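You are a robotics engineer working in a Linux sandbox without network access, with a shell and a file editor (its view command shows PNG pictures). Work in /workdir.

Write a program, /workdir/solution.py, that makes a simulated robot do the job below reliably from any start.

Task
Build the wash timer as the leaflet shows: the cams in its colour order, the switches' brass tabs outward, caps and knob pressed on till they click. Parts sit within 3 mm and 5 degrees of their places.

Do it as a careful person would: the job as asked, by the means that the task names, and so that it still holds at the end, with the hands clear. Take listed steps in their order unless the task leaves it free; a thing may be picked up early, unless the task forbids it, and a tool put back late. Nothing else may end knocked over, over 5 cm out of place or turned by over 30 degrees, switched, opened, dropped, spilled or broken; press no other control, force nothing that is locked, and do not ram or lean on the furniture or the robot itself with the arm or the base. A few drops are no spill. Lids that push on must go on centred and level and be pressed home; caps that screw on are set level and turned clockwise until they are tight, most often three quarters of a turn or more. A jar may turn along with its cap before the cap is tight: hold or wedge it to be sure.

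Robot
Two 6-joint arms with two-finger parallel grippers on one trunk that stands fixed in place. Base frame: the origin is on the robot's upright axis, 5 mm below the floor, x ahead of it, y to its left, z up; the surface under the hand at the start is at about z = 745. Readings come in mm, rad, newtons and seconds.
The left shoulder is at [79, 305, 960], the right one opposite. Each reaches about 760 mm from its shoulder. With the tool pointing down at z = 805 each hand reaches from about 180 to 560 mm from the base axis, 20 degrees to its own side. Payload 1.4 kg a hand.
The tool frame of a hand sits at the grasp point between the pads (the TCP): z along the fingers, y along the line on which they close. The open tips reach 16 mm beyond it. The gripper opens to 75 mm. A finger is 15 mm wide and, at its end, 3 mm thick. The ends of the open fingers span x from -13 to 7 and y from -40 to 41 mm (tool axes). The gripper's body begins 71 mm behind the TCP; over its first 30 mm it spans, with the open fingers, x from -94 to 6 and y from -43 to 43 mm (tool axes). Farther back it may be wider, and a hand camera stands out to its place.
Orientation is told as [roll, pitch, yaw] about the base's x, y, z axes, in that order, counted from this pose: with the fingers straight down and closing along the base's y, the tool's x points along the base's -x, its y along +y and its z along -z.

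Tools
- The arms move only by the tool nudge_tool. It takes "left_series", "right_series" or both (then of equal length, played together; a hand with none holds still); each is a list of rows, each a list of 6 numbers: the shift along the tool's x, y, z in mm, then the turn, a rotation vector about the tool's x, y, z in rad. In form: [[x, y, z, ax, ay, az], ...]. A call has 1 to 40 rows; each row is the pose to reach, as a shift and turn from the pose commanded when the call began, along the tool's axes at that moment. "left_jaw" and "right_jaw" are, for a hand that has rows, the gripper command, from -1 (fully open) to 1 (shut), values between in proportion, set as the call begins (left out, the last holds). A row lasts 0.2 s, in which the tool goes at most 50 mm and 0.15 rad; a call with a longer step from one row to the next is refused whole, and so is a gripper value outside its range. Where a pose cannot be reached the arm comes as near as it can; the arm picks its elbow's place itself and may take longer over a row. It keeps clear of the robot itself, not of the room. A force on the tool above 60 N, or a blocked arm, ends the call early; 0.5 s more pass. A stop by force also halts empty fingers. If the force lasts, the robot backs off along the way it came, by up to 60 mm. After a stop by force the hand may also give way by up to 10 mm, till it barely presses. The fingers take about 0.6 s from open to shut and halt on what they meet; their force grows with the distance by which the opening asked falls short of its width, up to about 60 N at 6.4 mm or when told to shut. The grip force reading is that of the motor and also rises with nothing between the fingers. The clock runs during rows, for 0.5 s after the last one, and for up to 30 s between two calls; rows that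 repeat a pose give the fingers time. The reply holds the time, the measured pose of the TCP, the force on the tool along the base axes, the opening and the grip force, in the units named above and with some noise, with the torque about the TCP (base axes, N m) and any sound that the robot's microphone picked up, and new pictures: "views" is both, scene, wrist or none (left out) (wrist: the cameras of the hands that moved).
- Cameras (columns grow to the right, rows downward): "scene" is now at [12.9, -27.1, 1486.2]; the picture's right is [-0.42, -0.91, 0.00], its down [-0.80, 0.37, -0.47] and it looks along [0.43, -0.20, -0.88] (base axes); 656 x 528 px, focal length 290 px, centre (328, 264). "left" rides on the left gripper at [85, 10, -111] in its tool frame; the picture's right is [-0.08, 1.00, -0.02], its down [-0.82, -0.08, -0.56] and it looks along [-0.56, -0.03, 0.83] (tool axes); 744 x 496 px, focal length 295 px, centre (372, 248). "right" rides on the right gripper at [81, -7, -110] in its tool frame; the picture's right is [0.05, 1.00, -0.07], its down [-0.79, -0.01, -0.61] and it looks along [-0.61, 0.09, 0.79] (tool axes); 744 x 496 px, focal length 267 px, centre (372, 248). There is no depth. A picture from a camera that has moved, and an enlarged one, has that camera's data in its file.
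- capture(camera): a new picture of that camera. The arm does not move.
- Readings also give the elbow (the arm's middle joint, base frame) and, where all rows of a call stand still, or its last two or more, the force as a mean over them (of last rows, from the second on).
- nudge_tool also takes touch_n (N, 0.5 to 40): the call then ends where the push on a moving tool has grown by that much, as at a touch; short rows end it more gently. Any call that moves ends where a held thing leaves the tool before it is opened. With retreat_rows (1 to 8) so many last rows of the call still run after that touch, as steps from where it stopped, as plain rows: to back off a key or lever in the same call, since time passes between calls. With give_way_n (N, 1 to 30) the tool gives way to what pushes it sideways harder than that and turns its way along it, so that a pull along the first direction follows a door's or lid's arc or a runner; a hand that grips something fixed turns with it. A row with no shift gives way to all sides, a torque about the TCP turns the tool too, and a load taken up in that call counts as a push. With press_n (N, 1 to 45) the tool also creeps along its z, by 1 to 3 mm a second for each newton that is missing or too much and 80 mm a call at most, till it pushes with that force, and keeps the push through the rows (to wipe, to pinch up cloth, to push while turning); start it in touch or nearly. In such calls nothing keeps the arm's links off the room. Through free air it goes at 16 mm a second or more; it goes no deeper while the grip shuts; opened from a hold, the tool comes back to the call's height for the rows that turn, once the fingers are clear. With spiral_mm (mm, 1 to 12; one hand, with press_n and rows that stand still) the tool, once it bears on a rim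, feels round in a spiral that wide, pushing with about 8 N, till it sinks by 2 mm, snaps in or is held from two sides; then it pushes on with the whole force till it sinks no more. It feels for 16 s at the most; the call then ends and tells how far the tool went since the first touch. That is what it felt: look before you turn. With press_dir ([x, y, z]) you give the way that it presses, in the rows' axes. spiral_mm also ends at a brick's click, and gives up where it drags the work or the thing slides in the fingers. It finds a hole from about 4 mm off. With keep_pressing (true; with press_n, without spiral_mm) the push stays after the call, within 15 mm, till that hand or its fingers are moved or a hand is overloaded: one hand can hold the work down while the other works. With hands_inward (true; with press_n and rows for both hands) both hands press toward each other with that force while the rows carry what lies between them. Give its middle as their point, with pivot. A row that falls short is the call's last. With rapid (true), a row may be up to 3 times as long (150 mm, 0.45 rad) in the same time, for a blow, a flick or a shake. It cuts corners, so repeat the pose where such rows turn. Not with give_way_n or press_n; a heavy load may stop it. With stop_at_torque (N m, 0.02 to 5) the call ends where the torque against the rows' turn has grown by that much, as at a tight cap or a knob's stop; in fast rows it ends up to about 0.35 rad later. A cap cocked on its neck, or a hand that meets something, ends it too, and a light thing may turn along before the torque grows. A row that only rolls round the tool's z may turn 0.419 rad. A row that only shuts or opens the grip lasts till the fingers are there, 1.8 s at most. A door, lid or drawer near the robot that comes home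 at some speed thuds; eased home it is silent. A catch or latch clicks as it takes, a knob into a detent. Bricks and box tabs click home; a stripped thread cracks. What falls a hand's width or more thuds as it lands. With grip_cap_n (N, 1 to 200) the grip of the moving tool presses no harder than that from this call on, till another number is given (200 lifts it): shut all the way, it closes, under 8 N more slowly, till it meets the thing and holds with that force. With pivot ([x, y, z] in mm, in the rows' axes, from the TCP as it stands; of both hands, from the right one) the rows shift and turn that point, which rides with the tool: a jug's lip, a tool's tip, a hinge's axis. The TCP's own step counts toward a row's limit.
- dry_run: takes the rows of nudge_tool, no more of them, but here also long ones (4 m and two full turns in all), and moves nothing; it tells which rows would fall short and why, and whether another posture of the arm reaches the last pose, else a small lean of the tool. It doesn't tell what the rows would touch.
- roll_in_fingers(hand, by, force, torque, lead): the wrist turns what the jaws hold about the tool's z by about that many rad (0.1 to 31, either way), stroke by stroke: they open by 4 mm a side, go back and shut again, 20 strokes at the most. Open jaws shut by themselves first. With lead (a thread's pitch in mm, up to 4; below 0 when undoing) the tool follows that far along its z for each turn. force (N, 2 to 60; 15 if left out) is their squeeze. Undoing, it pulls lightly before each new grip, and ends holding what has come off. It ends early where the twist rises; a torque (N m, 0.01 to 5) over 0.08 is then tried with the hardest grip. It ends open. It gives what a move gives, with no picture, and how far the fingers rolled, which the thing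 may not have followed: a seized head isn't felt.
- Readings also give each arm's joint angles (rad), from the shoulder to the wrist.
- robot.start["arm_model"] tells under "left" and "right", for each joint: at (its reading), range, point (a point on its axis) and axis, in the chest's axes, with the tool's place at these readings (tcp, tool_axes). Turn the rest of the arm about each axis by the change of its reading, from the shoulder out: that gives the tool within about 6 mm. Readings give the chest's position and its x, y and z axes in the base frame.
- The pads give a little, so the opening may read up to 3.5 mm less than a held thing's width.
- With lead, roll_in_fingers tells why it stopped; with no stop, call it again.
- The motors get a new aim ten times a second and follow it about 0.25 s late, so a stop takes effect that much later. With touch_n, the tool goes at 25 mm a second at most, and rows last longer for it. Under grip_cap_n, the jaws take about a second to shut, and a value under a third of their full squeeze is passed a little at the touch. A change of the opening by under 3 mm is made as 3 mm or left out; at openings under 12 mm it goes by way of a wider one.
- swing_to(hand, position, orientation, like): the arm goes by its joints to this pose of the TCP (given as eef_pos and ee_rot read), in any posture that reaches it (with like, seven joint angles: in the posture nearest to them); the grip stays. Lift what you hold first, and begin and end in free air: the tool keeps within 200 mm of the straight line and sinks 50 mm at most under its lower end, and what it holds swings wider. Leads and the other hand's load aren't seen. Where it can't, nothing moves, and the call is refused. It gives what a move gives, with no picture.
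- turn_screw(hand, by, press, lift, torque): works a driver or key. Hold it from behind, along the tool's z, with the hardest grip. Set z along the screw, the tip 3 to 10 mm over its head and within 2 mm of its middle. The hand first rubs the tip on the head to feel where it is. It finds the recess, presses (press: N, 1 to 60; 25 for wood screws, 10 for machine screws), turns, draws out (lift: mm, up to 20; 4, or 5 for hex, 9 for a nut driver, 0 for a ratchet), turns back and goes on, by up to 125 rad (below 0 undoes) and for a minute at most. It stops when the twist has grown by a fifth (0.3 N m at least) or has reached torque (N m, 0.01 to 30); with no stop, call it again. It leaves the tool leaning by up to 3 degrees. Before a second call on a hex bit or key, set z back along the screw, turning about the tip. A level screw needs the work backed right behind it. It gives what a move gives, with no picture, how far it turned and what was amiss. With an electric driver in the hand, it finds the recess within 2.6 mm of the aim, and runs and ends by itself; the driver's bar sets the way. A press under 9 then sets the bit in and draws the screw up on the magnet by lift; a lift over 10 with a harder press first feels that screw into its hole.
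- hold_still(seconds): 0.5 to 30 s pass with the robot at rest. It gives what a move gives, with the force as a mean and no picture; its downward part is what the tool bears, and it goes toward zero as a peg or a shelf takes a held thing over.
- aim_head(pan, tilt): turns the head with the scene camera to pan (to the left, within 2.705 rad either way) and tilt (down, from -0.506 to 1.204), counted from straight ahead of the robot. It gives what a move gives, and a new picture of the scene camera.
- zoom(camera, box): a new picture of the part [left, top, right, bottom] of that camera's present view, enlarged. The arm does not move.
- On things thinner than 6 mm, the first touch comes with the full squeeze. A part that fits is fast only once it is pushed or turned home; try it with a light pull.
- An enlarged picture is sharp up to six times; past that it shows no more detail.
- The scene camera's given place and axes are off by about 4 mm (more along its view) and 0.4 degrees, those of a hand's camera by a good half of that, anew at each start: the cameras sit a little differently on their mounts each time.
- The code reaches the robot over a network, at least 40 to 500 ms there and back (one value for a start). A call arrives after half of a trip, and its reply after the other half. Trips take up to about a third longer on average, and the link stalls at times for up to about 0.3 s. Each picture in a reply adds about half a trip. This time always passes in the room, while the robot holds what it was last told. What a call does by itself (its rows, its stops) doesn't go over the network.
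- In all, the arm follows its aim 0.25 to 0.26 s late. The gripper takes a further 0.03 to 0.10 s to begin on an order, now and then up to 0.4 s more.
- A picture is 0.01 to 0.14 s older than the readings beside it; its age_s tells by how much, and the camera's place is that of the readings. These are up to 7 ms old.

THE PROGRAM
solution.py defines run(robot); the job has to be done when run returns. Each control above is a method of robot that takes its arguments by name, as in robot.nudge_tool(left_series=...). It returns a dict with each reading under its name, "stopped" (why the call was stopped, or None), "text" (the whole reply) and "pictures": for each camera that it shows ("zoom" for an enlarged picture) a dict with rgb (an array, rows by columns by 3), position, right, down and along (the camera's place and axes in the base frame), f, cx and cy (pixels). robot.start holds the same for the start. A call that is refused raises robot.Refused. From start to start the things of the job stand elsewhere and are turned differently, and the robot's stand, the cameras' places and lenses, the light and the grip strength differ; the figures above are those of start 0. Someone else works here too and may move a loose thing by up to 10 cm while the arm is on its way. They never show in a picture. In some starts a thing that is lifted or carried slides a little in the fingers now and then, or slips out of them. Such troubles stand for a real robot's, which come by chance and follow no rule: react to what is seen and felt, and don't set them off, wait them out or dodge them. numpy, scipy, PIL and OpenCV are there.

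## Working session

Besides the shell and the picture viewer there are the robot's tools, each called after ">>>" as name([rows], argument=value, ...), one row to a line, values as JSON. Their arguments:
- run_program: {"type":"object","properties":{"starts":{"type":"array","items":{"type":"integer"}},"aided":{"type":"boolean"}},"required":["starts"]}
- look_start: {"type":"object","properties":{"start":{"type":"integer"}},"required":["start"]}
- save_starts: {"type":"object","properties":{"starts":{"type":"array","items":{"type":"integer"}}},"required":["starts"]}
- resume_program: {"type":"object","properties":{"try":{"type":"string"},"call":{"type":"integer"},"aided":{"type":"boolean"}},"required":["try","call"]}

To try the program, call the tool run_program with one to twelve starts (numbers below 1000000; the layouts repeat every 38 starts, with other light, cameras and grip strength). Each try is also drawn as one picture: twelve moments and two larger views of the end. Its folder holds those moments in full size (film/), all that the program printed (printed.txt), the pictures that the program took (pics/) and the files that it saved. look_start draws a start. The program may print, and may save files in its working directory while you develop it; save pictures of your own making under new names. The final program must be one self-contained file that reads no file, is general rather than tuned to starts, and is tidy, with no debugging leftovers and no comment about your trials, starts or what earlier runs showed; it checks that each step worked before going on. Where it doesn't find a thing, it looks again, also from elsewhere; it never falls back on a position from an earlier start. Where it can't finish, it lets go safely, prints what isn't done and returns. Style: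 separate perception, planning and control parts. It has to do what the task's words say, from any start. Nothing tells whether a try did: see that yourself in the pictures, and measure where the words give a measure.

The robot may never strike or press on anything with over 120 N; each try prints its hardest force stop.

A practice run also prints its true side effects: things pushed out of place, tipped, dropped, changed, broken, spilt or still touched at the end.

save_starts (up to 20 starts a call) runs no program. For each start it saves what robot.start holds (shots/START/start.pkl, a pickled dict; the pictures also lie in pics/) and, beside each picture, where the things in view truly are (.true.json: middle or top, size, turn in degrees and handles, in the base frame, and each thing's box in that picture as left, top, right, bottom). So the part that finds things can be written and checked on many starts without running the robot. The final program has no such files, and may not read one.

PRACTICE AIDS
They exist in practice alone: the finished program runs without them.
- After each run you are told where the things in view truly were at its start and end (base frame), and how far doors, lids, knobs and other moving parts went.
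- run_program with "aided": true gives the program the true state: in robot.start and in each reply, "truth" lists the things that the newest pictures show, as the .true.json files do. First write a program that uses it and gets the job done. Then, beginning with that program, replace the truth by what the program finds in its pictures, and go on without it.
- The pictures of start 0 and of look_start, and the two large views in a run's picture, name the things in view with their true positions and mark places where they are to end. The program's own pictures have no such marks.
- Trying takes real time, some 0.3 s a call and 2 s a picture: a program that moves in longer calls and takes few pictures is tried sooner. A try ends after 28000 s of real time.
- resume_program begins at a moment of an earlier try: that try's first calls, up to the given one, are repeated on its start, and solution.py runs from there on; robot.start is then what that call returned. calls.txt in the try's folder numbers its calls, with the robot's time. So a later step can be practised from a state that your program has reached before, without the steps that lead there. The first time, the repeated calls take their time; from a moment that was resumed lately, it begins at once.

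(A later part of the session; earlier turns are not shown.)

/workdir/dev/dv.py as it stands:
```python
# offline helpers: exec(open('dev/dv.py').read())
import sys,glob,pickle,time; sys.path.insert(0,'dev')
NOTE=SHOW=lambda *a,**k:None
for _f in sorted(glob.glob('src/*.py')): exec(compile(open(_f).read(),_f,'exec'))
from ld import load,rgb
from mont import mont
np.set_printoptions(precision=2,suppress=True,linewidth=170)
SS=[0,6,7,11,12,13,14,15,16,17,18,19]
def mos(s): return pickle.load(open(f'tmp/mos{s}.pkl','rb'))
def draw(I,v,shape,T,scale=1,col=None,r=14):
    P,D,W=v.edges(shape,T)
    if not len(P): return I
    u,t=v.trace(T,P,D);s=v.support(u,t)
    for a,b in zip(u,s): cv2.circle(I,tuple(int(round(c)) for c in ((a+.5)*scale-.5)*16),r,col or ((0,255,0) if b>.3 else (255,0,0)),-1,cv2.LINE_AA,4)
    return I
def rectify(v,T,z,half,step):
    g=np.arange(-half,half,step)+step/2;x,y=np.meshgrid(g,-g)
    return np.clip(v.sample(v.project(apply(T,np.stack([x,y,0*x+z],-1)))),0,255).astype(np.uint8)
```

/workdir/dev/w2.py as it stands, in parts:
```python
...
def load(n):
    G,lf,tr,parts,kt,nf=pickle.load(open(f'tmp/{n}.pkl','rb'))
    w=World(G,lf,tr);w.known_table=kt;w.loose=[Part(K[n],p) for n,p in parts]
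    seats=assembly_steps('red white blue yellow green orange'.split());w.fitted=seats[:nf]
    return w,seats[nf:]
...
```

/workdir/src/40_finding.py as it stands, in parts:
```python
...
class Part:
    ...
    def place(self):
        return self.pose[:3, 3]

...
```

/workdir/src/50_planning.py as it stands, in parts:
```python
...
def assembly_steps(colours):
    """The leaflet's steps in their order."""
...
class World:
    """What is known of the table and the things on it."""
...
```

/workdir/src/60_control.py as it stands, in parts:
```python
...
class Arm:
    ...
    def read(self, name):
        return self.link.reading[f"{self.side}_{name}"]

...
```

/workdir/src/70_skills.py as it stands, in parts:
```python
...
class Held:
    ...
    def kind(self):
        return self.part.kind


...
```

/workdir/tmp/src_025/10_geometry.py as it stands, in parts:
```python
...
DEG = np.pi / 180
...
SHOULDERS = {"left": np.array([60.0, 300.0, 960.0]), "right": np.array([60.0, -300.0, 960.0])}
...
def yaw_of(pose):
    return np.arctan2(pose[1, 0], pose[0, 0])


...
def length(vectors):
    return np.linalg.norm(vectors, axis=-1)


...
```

```bash
cd /workdir && cat > tmp/x0.py <<'EOF'
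import sys
sys.argv=['x']
exec(open('dev/t4.py').read())
for name in ['221_11','223_4','225_11']:
    G,lf,tr,parts,known,n=pickle.load(open(f'tmp/x{name}.pkl','rb'))
    seats=assembly_steps('red white blue yellow green orange'.split())
    w=World(G,lf,tr,[Part(K[k],p,1) for k,p in parts],seats[:n],[],known)
    print(name,'gearbox',G[:2,3].round(),[ (t[:2,3].round(),round(yaw_of(t)/DEG)) for t in tr])
    for p in w.loose:
        if p.kind is seats[n].kind: print('  ',p.kind.name,p.place.round(),round(yaw_of(p.pose)/DEG),[round(length((p.place-s)[:2])) for s in SHOULDERS.values()])
EOF
OMP_NUM_THREADS=1 python3 tmp/x0.py
```

```text
221_11 gearbox [ 291. -216.] [(array([ 293., -477.]), -14), (array([407.,  53.]), -13)]
   switch [ 117. -412.  740.] -50 [714, 126]
223_4 gearbox [ 371. -108.] [(array([ 526., -322.]), 28), (array([446., 228.]), 22)]
   white cam [204. 266. 735.] -120 [148, 584]
225_11 gearbox [ 375. -235.] [(array([ 436., -491.]), -10), (array([533.,  52.]), -8)]
   switch [ 223. -376.  740.] 103 [696, 180]
```

```bash
cd /workdir; cat dev/build.sh; dev/build.sh && python3 -c "import solution; print('ok')"; cp -r src tmp/src_026
```

```text
#!/bin/bash
# dev/build.sh [final] | dev/build.sh 'python lines appended'
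cd /workdir
if [ "$1" = final ]; then cat src/*.py | grep -v '# DEV$' > solution.py
else (cat src/*.py; echo "DEV_STEPS=range(20);DEV_BEFORE=DEV_AFTER=lambda job:None"; echo -e "$1"; cat dev/hook.py) > solution.py; fi
python3 -c "import solution" && wc -l solution.py
2595 solution.py
ok
```

>>> run_program(starts=[21,59,26,61,42,39,65,60])

```text
start 21: the program ran to its end; ended at 2052 s after 1321 calls; force stops 0; side effects: none; picture: runs/026_start21/film.png
truly, at the start (base frame, mm): timer gearbox middle [306.0, -249.0, 803.0], turned -16.0 degrees; ratchet wheel middle [516.0, 46.0, 749.0], turned -127.0 degrees; red cam middle [384.0, -72.0, 749.0], turned 167.0 degrees; switch block middle [233.0, -449.0, 749.0], turned 6.0 degrees; white cam middle [247.0, 66.0, 745.0], turned -162.0 degrees; switch block middle [255.0, -521.0, 749.0], turned -5.0 degrees; blue cam middle [257.0, 145.0, 745.0], turned 58.0 degrees; yellow cam middle [324.0, -50.0, 749.0], turned 135.0 degrees; switch block middle [302.0, -472.0, 749.0], turned -36.0 degrees; green cam middle [513.0, -29.0, 749.0], turned 119.0 degrees; switch block middle [305.0, -532.0, 749.0], turned 172.0 degrees; orange cam middle [554.0, 175.0, 745.0], turned -117.0 degrees; switch block middle [261.0, -602.0, 749.0], turned -23.0 degrees; pillar middle [344.0, -402.0, 774.0], turned -49.0 degrees; pillar middle [315.0, -400.0, 774.0], turned 83.0 degrees; bridge plate middle [411.0, -522.0, 749.0], turned 70.0 degrees
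truly, at the end (base frame, mm): timer gearbox middle [306.0, -249.0, 803.0], turned -16.0 degrees; ratchet wheel middle [306.0, -249.0, 783.0], turned -16.0 degrees; red cam middle [306.0, -249.0, 791.0], turned -16.0 degrees; white cam middle [306.0, -249.0, 799.0], turned -16.0 degrees; blue cam middle [306.0, -249.0, 807.0], turned -16.0 degrees; yellow cam middle [306.0, -249.0, 815.0], turned -17.0 degrees; green cam middle [307.0, -249.0, 823.0], turned -16.0 degrees; orange cam middle [307.0, -249.0, 831.0], turned -16.0 degrees; pillar middle [391.0, -274.0, 808.0], turned -98.0 degrees; pillar middle [221.0, -225.0, 808.0], turned 22.0 degrees; bridge plate middle [307.0, -250.0, 841.0], turned 164.0 degrees; programme dial middle [307.0, -250.0, 849.0], turned -16.0 degrees; retaining cap middle [222.0, -225.0, 852.0], turned -90.0 degrees; timer knob middle [306.0, -249.0, 863.0], turned 98.0 degrees; switch tray middle [310.0, -511.0, 751.0], turned -103.0 degrees
253 trouble what=the white cam is not where it was
379 trouble what=the right arm stopped short: row 5 (row 5: the arm would meet the robot's body; short by 7.0 
586 trouble what=the switch is not where it was
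638 trouble what=the switch is not where it was
691 trouble what=the switch is not where it was
The timer is built.
calls [1321, 768] wall 3448 cpu 225 sim 2046.4

start 59: the program ran to its end; ended at 1592 s after 1121 calls; force stops 0; side effects: none; picture: runs/026_start59/film.png
truly, at the start (base frame, mm): timer gearbox middle [306.0, -249.0, 803.0], turned -16.0 degrees; ratchet wheel middle [516.0, 46.0, 749.0], turned -127.0 degrees; red cam middle [384.0, -72.0, 749.0], turned 167.0 degrees; switch block middle [233.0, -449.0, 749.0], turned 6.0 degrees; white cam middle [247.0, 66.0, 745.0], turned -162.0 degrees; switch block middle [255.0, -521.0, 749.0], turned -5.0 degrees; blue cam middle [257.0, 145.0, 745.0], turned 58.0 degrees; yellow cam middle [324.0, -50.0, 749.0], turned 135.0 degrees; switch block middle [302.0, -472.0, 749.0], turned -36.0 degrees; green cam middle [513.0, -29.0, 749.0], turned 119.0 degrees; switch block middle [305.0, -532.0, 749.0], turned 172.0 degrees; orange cam middle [554.0, 175.0, 745.0], turned -117.0 degrees; switch block middle [261.0, -602.0, 749.0], turned -23.0 degrees; pillar middle [344.0, -402.0, 774.0], turned -49.0 degrees; pillar middle [315.0, -400.0, 774.0], turned 83.0 degrees; bridge plate middle [411.0, -522.0, 749.0], turned 70.0 degrees
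truly, at the end (base frame, mm): timer gearbox middle [306.0, -249.0, 803.0], turned -16.0 degrees; ratchet wheel middle [306.0, -250.0, 783.0], turned -17.0 degrees; red cam middle [306.0, -250.0, 791.0], turned -16.0 degrees; switch block middle [354.0, -263.0, 823.0], turned -16.0 degrees; white cam middle [306.0, -249.0, 799.0], turned -16.0 degrees; switch block middle [354.0, -263.0, 791.0], turned -16.0 degrees; blue cam middle [306.0, -250.0, 807.0], turned -16.0 degrees; switch block middle [354.0, -264.0, 831.0], turned -16.0 degrees; yellow cam middle [306.0, -250.0, 815.0], turned -17.0 degrees; switch block middle [354.0, -263.0, 799.0], turned -17.0 degrees; green cam middle [306.0, -249.0, 823.0], turned -16.0 degrees; switch block middle [354.0, -263.0, 807.0], turned -17.0 degrees; orange cam middle [306.0, -249.0, 831.0], turned -16.0 degrees; switch block middle [354.0, -264.0, 815.0], turned -16.0 degrees; pillar middle [391.0, -274.0, 808.0], turned -66.0 degrees; pillar middle [221.0, -225.0, 808.0], turned 23.0 degrees
363 trouble what=the right arm stopped short: row 6 (row 6: the arm would meet the robot's body; short by 8.0 
The timer is built.
calls [1121, 590] wall 2851 cpu 174 sim 1590.2

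start 26: the program ran to its end; ended at 1518 s after 947 calls; force stops 0; side effects: none; picture: runs/026_start26/film.png
truly, at the start (base frame, mm): timer gearbox middle [394.0, -218.0, 800.0], turned 64.0 degrees; ratchet wheel middle [500.0, -15.0, 746.0], turned 10.0 degrees; red cam middle [545.0, 94.0, 746.0], turned 101.0 degrees; switch block middle [368.0, -479.0, 746.0], turned -63.0 degrees; white cam middle [473.0, 144.0, 746.0], turned 142.0 degrees; switch block middle [446.0, -457.0, 746.0], turned 1.0 degrees; blue cam middle [454.0, 74.0, 746.0], turned -19.0 degrees; switch block middle [421.0, -606.0, 746.0], turned 77.0 degrees; yellow cam middle [424.0, 12.0, 746.0], turned 63.0 degrees; switch block middle [288.0, -459.0, 742.0], turned -6.0 degrees; green cam middle [532.0, 228.0, 742.0], turned -158.0 degrees; switch block middle [430.0, -533.0, 746.0], turned 112.0 degrees; orange cam middle [618.0, 24.0, 746.0], turned 50.0 degrees; switch block middle [495.0, -575.0, 746.0], turned -86.0 degrees; pillar middle [469.0, -415.0, 771.0], turned 143.0 degrees; pillar middle [434.0, -407.0, 771.0], turned 105.0 degrees
truly, at the end (base frame, mm): timer gearbox middle [394.0, -218.0, 800.0], turned 64.0 degrees; ratchet wheel middle [394.0, -218.0, 780.0], turned 63.0 degrees; red cam middle [394.0, -218.0, 788.0], turned 63.0 degrees; white cam middle [394.0, -218.0, 796.0], turned 63.0 degrees; blue cam middle [394.0, -218.0, 804.0], turned 63.0 degrees; yellow cam middle [394.0, -218.0, 812.0], turned 64.0 degrees; switch block middle [416.0, -173.0, 828.0], turned 63.0 degrees; green cam middle [394.0, -218.0, 820.0], turned 64.0 degrees; orange cam middle [394.0, -218.0, 828.0], turned 64.0 degrees; pillar middle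 [433.0, -139.0, 805.0], turned -153.0 degrees; pillar middle [355.0, -297.0, 805.0], turned 169.0 degrees; bridge plate middle [395.0, -218.0, 838.0], turned -116.0 degrees; programme dial middle [394.0, -218.0, 846.0], turned 63.0 degrees; retaining cap middle [355.0, -297.0, 849.0], turned -72.0 degrees; retaining cap middle [433.0, -139.0, 849.0], turned -118.0 degrees; timer knob middle [394.0, -218.0, 859.0], turned -118.0 degrees
The timer is built.
calls [947, 435] wall 2641 cpu 126 sim 1515.0

start 61: the program ran to its end; ended at 1752 s after 922 calls; force stops 0; side effects: none; picture: runs/026_start61/film.png
truly, at the start (base frame, mm): timer gearbox middle [372.0, -123.0, 800.0], turned 179.0 degrees; ratchet wheel middle [510.0, 108.0, 746.0], turned 42.0 degrees; red cam middle [564.0, 294.0, 746.0], turned -180.0 degrees; switch block middle [305.0, -344.0, 742.0], turned 4.0 degrees; white cam middle [272.0, 259.0, 742.0], turned -19.0 degrees; switch block middle [428.0, -402.0, 746.0], turned 37.0 degrees; blue cam middle [289.0, 359.0, 742.0], turned 29.0 degrees; switch block middle [324.0, -436.0, 742.0], turned 143.0 degrees; yellow cam middle [441.0, 87.0, 746.0], turned -20.0 degrees; switch block middle [463.0, -322.0, 746.0], turned 6.0 degrees; green cam middle [571.0, 209.0, 746.0], turned 11.0 degrees; switch block middle [411.0, -340.0, 746.0], turned 88.0 degrees; orange cam middle [270.0, 162.0, 742.0], turned -11.0 degrees; switch block middle [531.0, -436.0, 746.0], turned 127.0 degrees; pillar middle [500.0, -232.0, 771.0], turned -40.0 degrees; pillar middle [453.0, -267.0, 771.0], turned -127.0 degrees
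truly, at the end (base frame, mm): timer gearbox middle [372.0, -123.0, 800.0], turned 179.0 degrees; ratchet wheel middle [372.0, -123.0, 780.0], turned 179.0 degrees; red cam middle [372.0, -123.0, 788.0], turned 179.0 degrees; switch block middle [321.0, -122.0, 828.0], turned 178.0 degrees; white cam middle [372.0, -123.0, 796.0], turned 179.0 degrees; switch block middle [322.0, -122.0, 812.0], turned 178.0 degrees; blue cam middle [371.0, -123.0, 804.0], turned 179.0 degrees; switch block middle [322.0, -123.0, 796.0], turned 179.0 degrees; yellow cam middle [372.0, -123.0, 812.0], turned 179.0 degrees; switch block middle [322.0, -122.0, 820.0], turned 179.0 degrees; switch block middle [322.0, -123.0, 788.0], turned 178.0 degrees; orange cam middle [371.0, -123.0, 828.0], turned 179.0 degrees; switch block middle [322.0, -123.0, 804.0], turned 180.0 degrees; pillar middle [460.0, -125.0, 805.0], turned -10.0 degrees; pillar middle [284.0, -121.0, 805.0], turned -36.0 degrees; bridge plate middle [371.0, -123.0, 838.0], turned 179.0 degrees
The timer is built.
calls [922, 392] wall 2922 cpu 116 sim 1745.3

start 42: the program ran to its end; ended at 1828 s after 1021 calls; force stops 0; side effects: none; picture: runs/026_start42/film.png
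truly, at the start (base frame, mm): timer gearbox middle [520.0, -23.0, 800.0], turned -62.0 degrees; ratchet wheel middle [566.0, 187.0, 746.0], turned -176.0 degrees; red cam middle [606.0, 274.0, 746.0], turned 32.0 degrees; switch block middle [383.0, -274.0, 746.0], turned -44.0 degrees; white cam middle [679.0, 181.0, 746.0], turned -31.0 degrees; switch block middle [305.0, -229.0, 742.0], turned 3.0 degrees; blue cam middle [713.0, 302.0, 746.0], turned -149.0 degrees; switch block middle [352.0, -384.0, 746.0], turned -45.0 degrees; yellow cam middle [508.0, 205.0, 746.0], turned 90.0 degrees; switch block middle [466.0, -287.0, 746.0], turned -115.0 degrees; green cam middle [423.0, 271.0, 742.0], turned -94.0 degrees; switch block middle [433.0, -332.0, 746.0], turned -153.0 degrees; orange cam middle [575.0, 369.0, 746.0], turned -54.0 degrees; switch block middle [422.0, -408.0, 746.0], turned -156.0 degrees; pillar middle [532.0, -208.0, 771.0], turned 140.0 degrees; pillar middle [445.0, -204.0, 771.0], turned -159.0 degrees
truly, at the end (base frame, mm): timer gearbox middle [436.0, 12.0, 800.0], turned -85.0 degrees; ratchet wheel middle [435.0, 12.0, 780.0], turned -85.0 degrees; blue cam middle [436.0, 13.0, 804.0], turned -84.0 degrees; switch block middle [440.0, -37.0, 828.0], turned -85.0 degrees; yellow cam middle [436.0, 12.0, 812.0], turned -85.0 degrees; green cam middle [436.0, 12.0, 820.0], turned -85.0 degrees; orange cam middle [436.0, 12.0, 828.0], turned -85.0 degrees; pillar middle [428.0, 100.0, 805.0], turned -172.0 degrees; pillar middle [443.0, -76.0, 805.0], turned -153.0 degrees; bridge plate middle [436.0, 13.0, 838.0], turned 95.0 degrees; programme dial middle [435.0, 12.0, 846.0], turned -85.0 degrees; retaining cap middle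 [427.0, 100.0, 850.0], turned -57.0 degrees; retaining cap middle [444.0, -75.0, 850.0], turned 141.0 degrees; timer knob middle [436.0, 12.0, 860.0], turned -177.0 degrees
The timer is built.
calls [1021, 420] wall 3221 cpu 151 sim 1824.6

start 39: the program ran to its end; ended at 213 s after 101 calls; force stops 0; side effects: none; picture: runs/026_start39/film.png
truly, at the start (base frame, mm): timer gearbox middle [401.0, -236.0, 808.0], turned -12.0 degrees; ratchet wheel middle [439.0, -83.0, 754.0], turned -43.0 degrees; red cam middle [445.0, -4.0, 754.0], turned 62.0 degrees; switch block middle [189.0, -617.0, 750.0], turned -23.0 degrees; white cam middle [361.0, -70.0, 754.0], turned -151.0 degrees; switch block middle [305.0, -602.0, 754.0], turned -42.0 degrees; blue cam middle [290.0, 9.0, 750.0], turned 15.0 degrees; switch block middle [309.0, -504.0, 754.0], turned -74.0 degrees; yellow cam middle [567.0, -19.0, 754.0], turned -115.0 degrees; switch block middle [362.0, -545.0, 754.0], turned 33.0 degrees; green cam middle [451.0, 175.0, 750.0], turned -74.0 degrees; switch block middle [204.0, -488.0, 750.0], turned 147.0 degrees; orange cam middle [507.0, 17.0, 754.0], turned 131.0 degrees; switch block middle [376.0, -611.0, 754.0], turned -56.0 degrees; pillar middle [439.0, -485.0, 779.0], turned 171.0 degrees; pillar middle [358.0, -478.0, 779.0], turned -83.0 degrees
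truly, at the end (base frame, mm): timer gearbox middle [401.0, -236.0, 808.0], turned -12.0 degrees; ratchet wheel middle [439.0, -83.0, 754.0], turned -43.0 degrees; red cam middle [445.0, -4.0, 754.0], turned 62.0 degrees; switch block middle [189.0, -617.0, 750.0], turned -23.0 degrees; white cam middle [361.0, -70.0, 754.0], turned -151.0 degrees; switch block middle [305.0, -602.0, 754.0], turned -42.0 degrees; blue cam middle [290.0, 9.0, 750.0], turned 15.0 degrees; switch block middle [309.0, -504.0, 754.0], turned -74.0 degrees; yellow cam middle [567.0, -19.0, 754.0], turned -115.0 degrees; switch block middle [362.0, -545.0, 754.0], turned 33.0 degrees; green cam middle [451.0, 175.0, 750.0], turned -74.0 degrees; switch block middle [204.0, -488.0, 750.0], turned 147.0 degrees; orange cam middle [507.0, 17.0, 754.0], turned 131.0 degrees; switch block middle [376.0, -611.0, 754.0], turned -56.0 degrees; pillar middle [439.0, -485.0, 779.0], turned 171.0 degrees; pillar middle [358.0, -478.0, 779.0], turned -83.0 degrees
Stopped: the left hand cannot tell where it is. Not fitted: ratchet wheel, switch, red cam, switch, white cam, switch, blue cam, switch, yellow cam, switch, green cam, switch, orange cam, pillar, pillar, bridge, cap, cap, dial, knob.
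calls [101, 53] wall 202 cpu 28 sim 212.6

start 65: the program ran to its end; ended at 1538 s after 888 calls; force stops 0; side effects: none; picture: runs/026_start65/film.png
truly, at the start (base frame, mm): timer gearbox middle [439.0, -271.0, 807.0], turned 158.0 degrees; ratchet wheel middle [421.0, -82.0, 753.0], turned 61.0 degrees; red cam middle [391.0, 68.0, 749.0], turned 147.0 degrees; switch block middle [332.0, -540.0, 753.0], turned -27.0 degrees; white cam middle [418.0, 165.0, 749.0], turned -18.0 degrees; switch block middle [347.0, -668.0, 753.0], turned -70.0 degrees; blue cam middle [489.0, -30.0, 753.0], turned 1.0 degrees; switch block middle [216.0, -650.0, 749.0], turned -132.0 degrees; yellow cam middle [578.0, 23.0, 753.0], turned -35.0 degrees; switch block middle [418.0, -528.0, 753.0], turned -114.0 degrees; green cam middle [642.0, 112.0, 749.0], turned 20.0 degrees; switch block middle [376.0, -608.0, 753.0], turned -4.0 degrees; orange cam middle [358.0, -33.0, 749.0], turned 111.0 degrees; switch block middle [414.0, -653.0, 753.0], turned 168.0 degrees; pillar middle [462.0, -500.0, 778.0], turned -104.0 degrees; pillar middle [374.0, -496.0, 778.0], turned -16.0 degrees
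truly, at the end (base frame, mm): timer gearbox middle [439.0, -271.0, 807.0], turned 158.0 degrees; ratchet wheel middle [439.0, -271.0, 787.0], turned 158.0 degrees; red cam middle [439.0, -271.0, 795.0], turned 158.0 degrees; switch block middle [393.0, -253.0, 811.0], turned 159.0 degrees; white cam middle [440.0, -271.0, 803.0], turned 158.0 degrees; blue cam middle [439.0, -271.0, 811.0], turned 158.0 degrees; yellow cam middle [440.0, -271.0, 819.0], turned 158.0 degrees; switch block middle [393.0, -252.0, 835.0], turned 159.0 degrees; green cam middle [439.0, -271.0, 827.0], turned 158.0 degrees; switch block middle [393.0, -252.0, 819.0], turned 159.0 degrees; orange cam middle [440.0, -271.0, 835.0], turned 158.0 degrees; switch block middle [392.0, -252.0, 795.0], turned 158.0 degrees; pillar middle [521.0, -303.0, 812.0], turned -112.0 degrees; pillar middle [358.0, -238.0, 812.0], turned 51.0 degrees; bridge plate middle [438.0, -271.0, 845.0], turned 158.0 degrees; programme dial middle [439.0, -271.0, 853.0], turned 158.0 degrees
The timer is built.
calls [888, 373] wall 2637 cpu 120 sim 1533.6

start 60: the program ran to its end; ended at 2003 s after 1147 calls; force stops 0; side effects: none; picture: runs/026_start60/film.png
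truly, at the start (base frame, mm): timer gearbox middle [494.0, -89.0, 797.0], turned -18.0 degrees; ratchet wheel middle [432.0, 133.0, 743.0], turned 54.0 degrees; red cam middle [490.0, 405.0, 739.0], turned -115.0 degrees; switch block middle [491.0, -284.0, 743.0], turned -77.0 degrees; white cam middle [289.0, 241.0, 739.0], turned -9.0 degrees; switch block middle [529.0, -362.0, 743.0], turned -82.0 degrees; blue cam middle [320.0, 163.0, 739.0], turned 77.0 degrees; switch block middle [396.0, -316.0, 739.0], turned 162.0 degrees; yellow cam middle [368.0, 297.0, 743.0], turned 125.0 degrees; switch block middle [577.0, -284.0, 743.0], turned -129.0 degrees; switch block middle [514.0, -427.0, 743.0], turned 66.0 degrees; orange cam middle [503.0, 135.0, 743.0], turned -132.0 degrees; switch block middle [626.0, -358.0, 743.0], turned 71.0 degrees; pillar middle [592.0, -241.0, 768.0], turned -158.0 degrees; pillar middle [539.0, -258.0, 768.0], turned 113.0 degrees; bridge plate middle [678.0, -298.0, 743.0], turned 102.0 degrees
truly, at the end (base frame, mm): timer gearbox middle [439.0, -67.0, 797.0], turned -40.0 degrees; ratchet wheel middle [438.0, -67.0, 777.0], turned -40.0 degrees; red cam middle [438.0, -67.0, 785.0], turned -40.0 degrees; switch block middle [477.0, -99.0, 801.0], turned -40.0 degrees; white cam middle [439.0, -67.0, 793.0], turned -40.0 degrees; switch block middle [477.0, -100.0, 785.0], turned -41.0 degrees; blue cam middle [438.0, -67.0, 801.0], turned -39.0 degrees; yellow cam middle [438.0, -67.0, 809.0], turned -40.0 degrees; switch block middle [477.0, -100.0, 817.0], turned -41.0 degrees; orange cam middle [439.0, -67.0, 825.0], turned -40.0 degrees; switch block middle [477.0, -99.0, 825.0], turned -40.0 degrees; pillar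 middle [371.0, -10.0, 802.0], turned 21.0 degrees; pillar middle [506.0, -124.0, 802.0], turned 89.0 degrees; bridge plate middle [439.0, -68.0, 835.0], turned 140.0 degrees; programme dial middle [439.0, -67.0, 843.0], turned -40.0 degrees; retaining cap middle [371.0, -10.0, 847.0], turned -125.0 degrees
The timer is built.
calls [1147, 548] wall 3535 cpu 174 sim 1997.7
```

```bash
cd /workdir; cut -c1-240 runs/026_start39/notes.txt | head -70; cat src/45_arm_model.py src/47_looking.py
```

```text
17 leaflet score=0.80 colours=['red', 'white', 'blue', 'yellow', 'green', 'orange']
17 survey g=0.94 n=20 of=20 trays=[388.2 -573.9 -11.8 464.8 -1.84 -9.80] low=[(0.78, 'ratchet wheel')]
19   (own pic 14 score 0.88)
21   (own pic 15 score 0.87)
23   (own pic 16 score 0.87)
25   (own pic 17 score 0.89)
27   (own pic 18 score 0.88)
29   (own pic 19 score 0.89)
31   (own pic 20 score 0.87)
33   (own pic 21 score 0.88)
34 TEXT left hand out of reach, approached as far as the arm can: row 4 (row 4: the arm would meet the robot's body; short by 10.0 mm and 0.035 rad)
38 unmoved score=0.94 d=[0.14 -0.04 -0.20 -0.00 -0.00 0.00]
40   (own pic 24 score 0.87)
42   (own pic 25 score 0.88)
44   (own pic 26 score 0.88)
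46   (own pic 27 score 0.89)
48   (own pic 28 score 0.90)
50   (own pic 29 score 0.89)
52   (own pic 30 score 0.86)
54   (own pic 31 score 0.90)
55 TEXT left hand out of reach, approached as far as the arm can: row 4 (row 4: the arm would meet the robot's body; short by 14.0 mm and 0.035 rad)
59 unmoved score=0.94 d=[0.13 -0.03 -0.19 -0.00 -0.00 0.00]
61   (own pic 34 score 0.88)
63   (own pic 35 score 0.89)
65   (own pic 36 score 0.88)
67   (own pic 37 score 0.88)
69   (own pic 38 score 0.90)
71   (own pic 39 score 0.88)
73   (own pic 40 score 0.85)
75   (own pic 41 score 0.90)
76 TEXT left hand out of reach, approached as far as the arm can: row 4 (row 4: the arm would meet the robot's body; short by 14.0 mm and 0.035 rad)
80 unmoved score=0.93 d=[0.12 -0.03 -0.19 -0.00 -0.00 0.00]
82   (own pic 44 score 0.87)
84   (own pic 45 score 0.87)
86   (own pic 46 score 0.87)
88   (own pic 47 score 0.88)
90   (own pic 48 score 0.90)
92   (own pic 49 score 0.88)
94   (own pic 50 score 0.87)
96   (own pic 51 score 0.92)
97 TEXT left hand out of reach, approached as far as the arm can: row 4 (row 4: the arm would meet the robot's body; short by 14.0 mm and 0.035 rad)
101 unmoved score=0.94 d=[0.14 -0.03 -0.20 -0.00 -0.00 0.00]


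# ==================================================================================================
# PERCEPTION: where the hands truly are
# ==================================================================================================

class ArmModel:
    """An arm with the errors of its joints' zeros, its sag, its foot and its camera's mount."""

    USUAL = np.r_[[0] * 6, 0, 0.0009, 0.0007, 0.003, 0.005, 0, 0, 0, 0, 0, -0.015, 0, [0] * 6]
    SPREADS = np.r_[0.01, 0.01, 0.015, 0.045, 0.03, 0.045, 0, 0.0005, 0.0015, 0.004, 0.004, 0,
                    8, 6, 6, 0.005, 0.005, 0, 3, 3, 3, 0.004, 0.004, 0.004]
    SCATTER = np.array([0.5, 0.5, 0.6, 0.0025, 0.0025, 0.002])

    def __init__(self, ideal, mount, errors=0.0):
        self.ideal, self.given_mount = ideal, mount
        self.zeros, self.sag, foot, camera = np.split(self.USUAL + errors * self.SPREADS, 4)
        self.foot = make_pose(from_rotvec(foot[3:]), foot[:3])
        self.foot[:3, 3] += ideal.shoulder - self.foot[:3, :3] @ ideal.shoulder
        self.from_foot = invert(self.foot)
        self.mount = make_pose(from_rotvec(camera[3:]) @ mount[:3, :3], mount[:3, 3] + camera[:3])

    def tool(self, joints):
        bent = joints + self.zeros + self.sag * self.ideal.weight_torques(joints)
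        return self.foot @ self.ideal.forward(bent)

    def jacobian(self, joints, point):
        return np.kron(np.eye(2), self.foot[:3, :3]) @ self.ideal.jacobian(joints + self.zeros, point)

    def joints(self, tool):
        """Joint angles within their stops that bring the tool to a pose, or near to it."""
        joints = self.ideal.clipped(self.ideal.inverse(self.from_foot @ tool)) - self.zeros
        return self.ideal.clipped(joints - self.sag * self.ideal.weight_torques(joints))

    def margin(self, tool):
        """As an angle: how far a pose is from a joint's stop, a straight elbow or the shoulder."""
        joints = self.ideal.inverse(self.from_foot @ tool)
        out = length((apply(tool, [[0, 0, 0], [95, 0, -117]]) - self.ideal.shoulder)[:, :2])
        return min(self.ideal.margin(joints), self.ideal.margin(joints - self.zeros),
                   joints[2] - self.ideal.LEAST_ELBOW, (out.min() - 110) / 300)

    def displaced(self, shift):
        other = copy(self)
        other.foot = shifted(self.foot, shift)
        other.from_foot = invert(other.foot)
        return other

    def fitted_to(self, sightings):
        """The model that explains pairs of joint angles and camera poses, and each pair's miss."""
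        def misses(errors):
            model = ArmModel(self.ideal, self.given_mount, errors)
            return np.r_[np.ravel([difference(model.tool(joints), camera @ invert(model.mount))
                                   / self.SCATTER for joints, camera in sightings]), errors]

        best = least_squares(misses, np.zeros(len(self.SPREADS)))
        best = least_squares(misses, best.x, loss="cauchy", f_scale=2.5)
        left = np.abs(best.fun[:6 * len(sightings)]).reshape(-1, 6).max(1)
        return ArmModel(self.ideal, self.given_mount, best.x), left


# ==================================================================================================
# PERCEPTION: looking with the head and with the hands
# ==================================================================================================

def surroundings(kind, pose, margin):
    """Corners of a box round a thing."""
    outline = footprint(kind, np.eye(4))
    box = rectangle(*(outline.min(0) - margin), *(outline.max(0) + margin))
    top = max(prism.z1 for prism in kind.shape)
    return apply(pose, np.vstack([at_height(box, 0), at_height(box, top)]))


class HeadEye:
    """What the head camera tells."""

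    ZOOM = 4

    def __init__(self, link):
        self.link = link

    def view(self):
        """One sharp view of the table, pieced together from enlarged pictures."""
        wide = self.link.picture("scene")
        rgb = np.asarray(wide["rgb"], np.float32)
        height, width = (extent // self.ZOOM for extent in rgb.shape[:2])
        top = height // 6

        def tile(x, y):
            picture = self.link.picture("scene", (x, y, x + width, y + height))
            sharp = cv2.resize(np.float32(picture["rgb"]), (self.ZOOM * width, self.ZOOM * height))
            small = cv2.resize(sharp, (width, height), interpolation=cv2.INTER_AREA)
            gain = np.median((rgb[y:y + height, x:x + width] + 1) / (small + 1), (0, 1))
            return np.clip(sharp * gain, 0, 255).astype(np.uint8)

        mosaic = np.vstack([np.hstack([tile(column * width, top + row * height)
                                       for column in range(self.ZOOM)]) for row in range(3)])
        return View(dict(wide, rgb=mosaic, f=wide["f"] * self.ZOOM, cx=wide["cx"] * self.ZOOM,
                         cy=(wide["cy"] - top) * self.ZOOM))

    def turn(self, pan):
        """Turns the head by this much from where it looked at the start."""
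        start = self.link.robot.start["head pan, tilt"]
        if abs(self.link.reading["head pan, tilt"][0] - start[0] - pan) > 0.05:
            self.link.act("aim_head", pan=start[0] + pan, tilt=start[1])

    def gearbox_unmoved(self, world):
        wide = View(self.link.picture("scene"))
        box = wide.box_round(surroundings(GEARBOX, world.gearbox, 10), self.ZOOM)
        match = fit(View(self.link.picture("scene", box)), assembly_shape(world.fitted),
                    world.gearbox, LYING)
        NOTE("unmoved", True, score=match.score, d=difference(match.pose, world.gearbox))  # DEV
        return match.score > 0.5 and length(difference(match.pose, world.gearbox)[:2]) < 2


class HandEye:
    """What the camera of one hand tells."""

    def __init__(self, arm):
        self.arm = arm

    def view(self, points, blockers=(), zoom=5.0):
        """An enlarged view of some points, taken when the arm has come to rest."""
        arm = self.arm
        for last_try in (False, False, True):
            camera = arm.camera
            picture = arm.link.picture(arm.side, camera.box_round(points, zoom))
            crept = length(picture["position"] - apply(arm.read_pose, arm.model.given_mount[:3, 3]))
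            if crept < 1.3 or last_try:
                break
            arm.link.act("hold_still", seconds=0.5)
        hand = [hull_planes(piece) for piece in apply(arm.tool, hand_solids(arm.opening))]
        return View(picture, camera.pose, [*hand, *blockers])

    def own_place(self, gearbox):
        """The camera's pose, told from how the gearbox looks from here."""
        view = self.view(surroundings(GEARBOX, gearbox, 45))
        match = track(view, GEARBOX.shape, gearbox, 60, [30, 30, 30, 0.1, 0.1, 0.1],
                      turns=(-0.08, 0, 0.08))
        SHOW("own", view, GEARBOX.shape, match)  # DEV
        return Match(gearbox @ invert(match.pose) @ view.pose, match.score)

    def gearbox(self, guess, seats, held, reach):
        """The gearbox within reach of a guess, with these seats filled and that part in the hand."""
        blockers = solids_of(held.kind.shape, self.arm.tool @ held.pose) if held else []
        view, shape = self.view(surroundings(GEARBOX, guess, reach), blockers), assembly_shape(seats)
        match = track(view, shape, guess, reach, [5, 5, 5, 0.005, 0.005, 0.05])
        SHOW("gearbox", view, shape, match, guess=guess, seats=len(seats))  # DEV
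        if match.score < 0.47:
            raise Trouble("the gearbox is not where it was")
        return match.pose

    def lying(self, part, reach, others):
        """The pose of a part on the table, among other loose parts."""
        kind, freedom = part.kind, [5, 5, 5, 0.01, 0.01, 0.05]
        pillars = [solid for other in others if other.kind is SPACER and kind is not SPACER
                   for solid in solids_of(SPACER.shape, other.pose)]
        view = self.view(surroundings(kind, part.pose, reach + 3), pillars)
        guess = find_near(view, part, reach) if reach > 10 else part.pose
        match = track(view, kind.shape, guess, 8, freedom, depths=(-8, 0, 8))
        again = settle(view, kind, match.pose, freedom)
        match = again if again.score > match.score + 0.04 else match
        SHOW("lying", view, part.kind.shape, match, guess=part.pose, kind=part.kind.name)  # DEV
        if match.score < 0.5:
            raise Trouble(f"the {part.kind.name} is not where it was")
        return match.pose

    def seated(self, gearbox, seats, seat, turn):
        """How the part on a seat sits, in the gearbox's frame; seats are those filled before."""
        poses = [gearbox @ level_pose(seat.x, 0, z, turn) for z in np.arange(seat.z, seat.entry + 4, 3)]
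        shape = [prism for prism in assembly_shape(seats) if prism.z1 > seat.z + 1]
        for guesses in (poses[:1], poses):
            corners = np.vstack([surroundings(seat.kind, pose, 8) for pose in guesses])
            view = self.view(corners, solids_of(shape, gearbox))
            match = ranked(fit(view, seat.kind.shape, pose, [0.7, 0.7, 3, 0.02, 0.02, 0.1],
                               narrowing(view, pose, error)) for pose in guesses for error in (1, 3))[0]
            if match.score > 0.7:
                break
        SHOW("seated", view, seat.kind.shape, match, guess=poses[0], kind=seat.kind.name)  # DEV
        return Match(invert(gearbox) @ match.pose, match.score)

    def is_free(self, held, spot):
        """Whether nothing lies where the held part is to be set down."""
        outline = footprint(held.kind, spot)
        grid = np.stack(np.meshgrid(*map(np.arange, outline.min(0) - 4, outline.max(0) + 4)), -1)
        points = at_height(grid[distance_to(outline, grid) < 2], spot[2, 3] + 4)
        view = self.view(points, [hull_planes(surroundings(held.kind, self.arm.tool @ held.pose, 0))], 2)
        seen = np.all([view.sees(points + shift) for shift in at_height(circle(9)[::8], 0)], 0)
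        edges = length(view.sample(view.project(points), view.field(0))) > 0.8
        SHOW("free", view, held.kind.shape, Match(spot, (edges & seen).sum()), kind=held.kind.name, seen=seen.mean())  # DEV
        return (edges & seen).sum() < 35

    def held(self, kind, guess):
        """The pose of a part between the fingers, in the tool frame."""
        tool = self.arm.tool
        view = self.view(surroundings(kind, tool @ guess, 6))
        match = track(view, kind.shape, tool @ guess, 6, [3, 2, 3, 0.02, 0.1, 0.06], tool[:3, :3])
        SHOW("held", view, kind.shape, match, guess=tool @ guess, kind=kind.name, tool=tool, opening=self.arm.opening)  # DEV
        if match.score < 0.3:
            raise Trouble(f"the {kind.name} does not sit in the fingers as it should")
        return invert(tool) @ match.pose
```

```bash
cd /workdir && cat src/60_control.py; cat dev/hook.py dev/lg.py
```

```text
# ==================================================================================================
# CONTROL: moving the arms
# ==================================================================================================

class Link:
    """The robot, its latest readings and joint commands, and how many parts have clicked on."""

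    def __init__(self, robot):
        self.robot, self.reading, self.clicks = robot, robot.start, 0
        self.forget_commands()

    def forget_commands(self):
        """After a stop the robot aims both arms anew; sure holds the arms set right since."""
        self.commands, self.sure = {}, set()

    def act(self, name, **arguments):
        try:
            self.reading = getattr(self.robot, name)(**arguments)
        except self.robot.Refused as refusal:
            raise Trouble(f"{name} was refused: {refusal}") from refusal
        heard = str(self.reading.get("heard"))
        self.clicks += ("snap" in heard or "click" in heard) - ("pop" in heard)
        return self.reading

    def picture(self, camera, box=None):
        if box is None:
            return self.robot.capture(camera=camera)["pictures"][camera]
        return self.robot.zoom(camera=camera, box=[float(edge) for edge in box])["pictures"]["zoom"]


class Arm:
    """One arm, commanded joint by joint so that the friction of each can be made up for."""

    STIFFNESS = np.array([80, 80, 80, 10, 10, 10]) * 1000.0           # N mm per rad
    SLACK = np.array([0.22, 0.08, 0.05, 0.12, 0.13, 0.1]) * DEG       # between motor and link
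    # How far the command has to lead a joint that turns down (first row) or up (second row):
    # without load, and for each N m that weight puts on it.
    LEADS = np.array([[-0.55, -0.3, -0.3, -0.8, -0.75, -0.75],
                      [0.55, 0.35, 0.25, 0.8, 0.75, 0.75]]) * DEG
    LEADS_BY_LOAD = np.array([[0, -0.18, -0.18, -0.3, -1.5, 0], [0, 0.11, 0.11, -0.3, -1.5, 0]]) * DEG
    LAGS = np.array([0, 0, 0, 0.4, 0.4, 0.4])                         # in rows
    FINEST = 0.04 * DEG
    ROWS, PAYLOAD = 40, 13.7

    def __init__(self, link, side):
        self.link, self.side, self.ideal = link, side, Kinematics(side)
        picture = link.robot.start["pictures"].get(side) or link.picture(side)
        self.lens = picture["f"], (picture["cx"], picture["cy"]), np.shape(picture["rgb"])[1::-1]
        self.model = ArmModel(self.ideal, invert(self.read_pose) @ camera_pose(picture))
        self.learnt_leads = np.zeros((2, 6))

    def read(self, name):
        return self.link.reading[f"{self.side}_{name}"]

    @property
    def read_pose(self):
        rotation = Rotation.from_euler("xyz", self.read("ee_rot")).as_matrix()
        return make_pose(rotation @ rot_y(np.pi), self.read("eef_pos"))

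    @property
    def motors(self):
        return np.delete(self.read("joint angles"), 2)

    @property
    def command(self):
        return self.link.commands.get(self.side, self.motors)

    @property
    def joints(self):
        strain = np.clip((self.command - self.motors) / (0.25 * DEG), -1, 1)
        return self.motors - self.SLACK * strain

    @property
    def tool(self):
        return self.model.tool(self.joints)

    @property
    def camera(self):
        return Camera(self.tool @ self.model.mount, *self.lens)

    @property
    def opening(self):
        return self.read("gripper_width")

    def play(self, commands, opening=None):
        """Sends joint commands as rows of tool poses."""
        rows = [self.command]
        for command in commands:
            step = difference(self.ideal.forward(command), self.ideal.forward(rows[-1]))
            count = 1 + int(max(length(step[:3]) / 45, length(step[3:]) / 0.137))
            rows += list(np.linspace(rows[-1], command, count + 1)[1:])
        for first in range(1, len(rows), self.ROWS):
            batch = rows[first:first + self.ROWS]
            back = invert(self.ideal.forward(self.command))
            steps = [back @ self.ideal.forward(joints) for joints in batch]
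            order = {f"{self.side}_series": [difference(step, np.eye(4)).tolist() for step in steps]}
            if opening is not None:
                order[f"{self.side}_jaw"] = float(np.clip(1 - 2 * opening / FULL_OPENING, -1, 1))
            reply = self.link.act("nudge_tool", **order)
            self.link.commands[self.side] = batch[-1]
            amiss = reply["stopped"] or "".join(reply[key] for key in reply if "out of reach" in key)
            if amiss:
                self.link.forget_commands()
                raise Trouble(f"the {self.side} arm stopped short: {amiss}")

    def lead(self, joints, ways):
        """How far the commands lie ahead of joints that turn down (-1), rest (0) or turn up (1)."""
        down, up = (self.LEADS + self.LEADS_BY_LOAD * self.ideal.weight_torques(joints)
                    + self.learnt_leads)
        return (up + down) / 2 + ways * (up - down) / 2

    def strain(self, joints, force):
        """How far the commands have to lie off the joints for the fingertips to exert a force."""
        return force @ self.model.jacobian(joints, TIP)[:3] / self.STIFFNESS

    def follow(self, path, opening=None, free=True, force=(0, 0, 0)):
        """Leads the joints along a path. In free air, it learns their friction on the way."""
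        here, ways = self.joints, np.zeros(6)
        commands = [here + self.lead(here, ways) + self.strain(here, force)]
        for joints, ahead in zip(path, [*path[1:], path[-1]]):
            turning = np.abs(joints - here) > self.FINEST
            ways = np.where(turning, np.sign(joints - here), ways)
            here = np.where(turning, joints, here)
            commands.append(here + self.lead(here, ways) + self.strain(here, force)
                            + self.LAGS * (ahead - joints))
        before = self.joints  # DEV
        self.play(commands + commands[-1:], opening)
        NOTE("follow", side=self.side, before=before, goal=here, after=self.joints, ways=ways, lead=self.lead(here, ways), free=free, rows=len(path))  # DEV
        if free and length(difference(self.model.tool(here), self.tool)[:3]) > 35:
            raise Trouble(f"something holds the {self.side} arm up")
        if free and here[2] > 42 * DEG:           # a nearly straight arm follows only loosely
            short = np.stack([ways < 0, ways > 0]) * (here - self.joints)
            self.learnt_leads = np.clip(self.learnt_leads + 0.3 * short, -0.7 * DEG, 0.7 * DEG)

    def paced(self, poses, speed):
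        """Joint angles, one set a row, along closely spaced poses at a top speed in mm/s."""
        steps = np.array([difference(*pair) for pair in zip(poses[1:], poses)])
        way = np.r_[0, np.cumsum(np.maximum(length(steps[:, :3]), 330 * length(steps[:, 3:])))]
        strides = np.ones(1) * min(5, 0.2 * speed)
        while strides.sum() < way[-1]:
            from_end = np.minimum(np.arange(len(strides) + 1), np.arange(len(strides) + 1)[::-1])
            strides = np.minimum(5 + 12 * from_end, 0.2 * speed)
        joints = np.array([self.model.joints(pose) for pose in poses])
        marks = np.cumsum(strides) / strides.sum() * way[-1]
        return list(np.stack([np.interp(marks, way, angles) for angles in joints.T], 1))

    def line(self, start, end, speed):
        return self.paced(between(start, end, 16), speed)

    def move(self, *tools, speed=60, free=True):
        """Goes straight to each of some poses."""
        self.follow([joints for start, end in zip((self.tool, *tools), tools)
                     for joints in self.line(start, end, speed)], free=free)

    def settle(self, tool, tolerance):
        """Goes on correcting until the tool is within tolerance of a pose."""
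        for _ in range(4):
            miss = difference(tool, self.tool)
            if max(length(miss[:3]), 80 * length(miss[3:])) < tolerance:
                return
            self.move(tool)

    def travel(self, tool, height, opening=None):
        """Goes straight up to a height, across, and straight down to a pose."""
        def lifted(pose):
            return raised(pose, max(0.0, height - pose[2, 3]))

        if self.tool[2, 3] < height - 10:
            self.move(lifted(self.tool), speed=150, free=self.side in self.link.sure)
        if self.side not in self.link.sure:
            self.fix_command()
        start, end = (self.model.joints(lifted(pose)) for pose in (self.tool, tool))
        across = [lifted(self.model.tool(joints)) for joints in np.linspace(start, end, 30)]
        self.follow(self.paced([self.tool, *across], 220) + self.line(lifted(tool), tool, 130), opening)

    def fix_command(self):
        """Rows count from the last command, which is not told; a swing on the spot sets it."""
        joints = self.ideal.clipped(self.joints, 5 * DEG)
        pose = self.ideal.forward(joints)
        angles = Rotation.from_matrix(pose[:3, :3] @ rot_y(np.pi)).as_euler("xyz")
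        self.link.act("swing_to", hand=self.side, position=pose[:3, 3].tolist(),
                      orientation=angles.tolist(), like=np.insert(joints, 2, 0).tolist())
        self.link.commands[self.side] = joints
        self.link.sure.add(self.side)

    def grip(self, opening):
        """Works the fingers while the joints rest."""
        self.play([self.joints + self.lead(self.joints, 0)] * 3, opening)

    def push(self, joints, force):
        """Strains with the fingertips against what holds the joints at these angles."""
        strain = self.strain(joints, force)
        command = joints + strain + self.lead(joints, np.clip(strain / DEG, -1, 1))
        count = 2 + int(np.abs(command - self.command).max() / DEG)
        self.play([*np.linspace(self.command, command, count), command])

    def carry(self, end, height):
        """Takes a heavy load to a pose, feeling for the force that keeps it about this high."""
        weight, count = 3.0, 3 + int(length(difference(end, self.tool)[:3]) / 30)
        for pose in [self.tool] * 6 + between(self.tool, end, count):
            self.follow(self.line(self.tool, raised(pose, height), 25), free=False, force=weight * UP)
            NOTE("lift", True, weight=weight, miss=difference(self.tool, pose) / [1, 1, 1, DEG, DEG, DEG])  # DEV
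            weight = np.clip(weight + 0.12 * (pose[2, 3] + height - self.tool[2, 3]), 0, self.PAYLOAD)
        self.follow(self.line(self.tool, end, 15), free=False, force=weight * UP)
        self.push(self.model.joints(end), np.zeros(3))

    def park(self, height, bearing):
        """Moves aside, out of the head camera's view."""
        bearing = -self.ideal.sign * bearing
        spot = self.ideal.shoulder + [*polar(260, bearing), 10]
        self.travel(tool_pose(spot, bearing, 0), height)


# ---- dev only
import pickle as _pickle, time as _time, traceback as _tb
np.set_printoptions(precision=2, suppress=True, linewidth=200)
_LOG=[];_N=[0,0];_T0=_time.time();_TXT=[];_LAST={}
def _fmt(v):
    if isinstance(v,np.ndarray): return '['+' '.join('%.1f'%x if abs(x)>=10 else '%.2f'%x for x in v.ravel())+']'
    return '%.2f'%v if isinstance(v,(float,np.floating)) else str(v)
def NOTE(tag,say=False,**k):
    _LOG.append(dict(tag=tag,n=_N[0],**{('count' if a=='n' else a):b for a,b in k.items()}))
    if say:
        _TXT.append('%d %s '%(_N[0],tag)+' '.join(f'{a}={_fmt(b)}' for a,b in k.items()))
        if tag in('trouble',): print(_TXT[-1][:110])
def SHOW(tag,view,shape,match,**k):
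    NOTE('show',what=tag,pic=_N[1],cam=view.pose,f=view.focal,c=view.centre,blockers=[np.float32(b) for b in view.blockers],pose=match.pose,score=match.score,**k)
    _TXT.append('%d   (%s pic %d score %.2f)'%(_N[0],tag,_N[1],match.score))
class _Proxy:
    def __init__(s,r): s._r=r;s.start=r.start;s.Refused=r.Refused
    def __getattr__(s,name):
        def f(**k):
            _N[0]+=1;r=getattr(s._r,name)(**k);_N[1]+=len(r.get('pictures') or {})
            e={a:b for a,b in r.items() if a not in('pictures','text')};e['pictures']={c:{a:b for a,b in p.items() if a!='rgb'} for c,p in (r.get('pictures') or {}).items()}
            if 'time' in r: _LAST.update(r)
            _LOG.append(dict(tag='call',n=_N[0],name=name,args={a:b for a,b in k.items() if 'series' not in a},reply=e,wall=_time.time()-_T0))
            odd=[l for l in r.get('text','').split('\n') if not l.startswith(('time','left','right','chest','head','taken')) or 'hand' in l.split(':')[0]]
            if odd and name not in('zoom','capture'): _TXT.append('%d TEXT %s'%(_N[0],' | '.join(odd)[:300]))
            return r
        return f
_run=run
def run(robot):
    try: _run(_Proxy(robot))
    except BaseException: print(_tb.format_exc()[-700:])
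    finally:
        print('calls',_N,'wall %.0f cpu %.0f sim %s'%(_time.time()-_T0,_time.process_time(),_LAST.get('time')))
        _pickle.dump(_LOG,open('log.pkl','wb'));open('notes.txt','w').write('\n'.join(_TXT)+'\n')
exec(open('dev/dv.py').read())
import os
from PIL import Image
def NOTE(*a,**k): pass
def SHOW(*a,**k): pass
ALL=[*CAMS.values(),RATCHET,DIAL,SWITCH,BRIDGE,SPACER,CAP,KNOB];K={k.name:k for k in ALL}
STEPS=assembly_steps('red white blue yellow green orange'.split())
class Run:
    def __init__(s,name):
        s.dir=sorted(glob.glob('runs/'+name.replace(':','_start').rjust(3,'0')))[-1];s.L=pickle.load(open(s.dir+'/log.pkl','rb'))
        s.files=sorted((f for f in glob.glob(s.dir+'/pics/*.png') if not os.path.basename(f).startswith('000_')),key=lambda f:int(os.path.basename(f).split('_')[0]))
        s.shows={e['pic']:e for e in s.L if e['tag']=='show'}
    def tag(s,t): return [e for e in s.L if e['tag']==t]
    def rgb(s,n): return np.array(Image.open(s.files[n-1]).convert('RGB'))
    def view(s,n):
        e=s.shows[n];return View(dict(rgb=s.rgb(n),f=e['f'],cx=e['c'][0],cy=e['c'][1]),e['cam'],e['blockers'])
    def shape(s,n):
        e=s.shows[n];return K[e['kind']].shape if 'kind' in e else assembly_shape(STEPS[:e.get('seats',0)])
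    def over(s,n,pose=None):
        e=s.shows[n];I=draw(s.rgb(n),s.view(n),s.shape(n),e['pose'] if pose is None else pose)
        return cv2.putText(I,'%d %s %.2f'%(n,e['what'],e['score']),(5,20),0,.7,(255,0,255),2)
def model_of(r,side):
    e=[e for e in r.tag('sightings') if e['side']==side][-1]
    return ArmModel(Kinematics(side),e['mount']).fitted_to(e['sightings'])[0]
```

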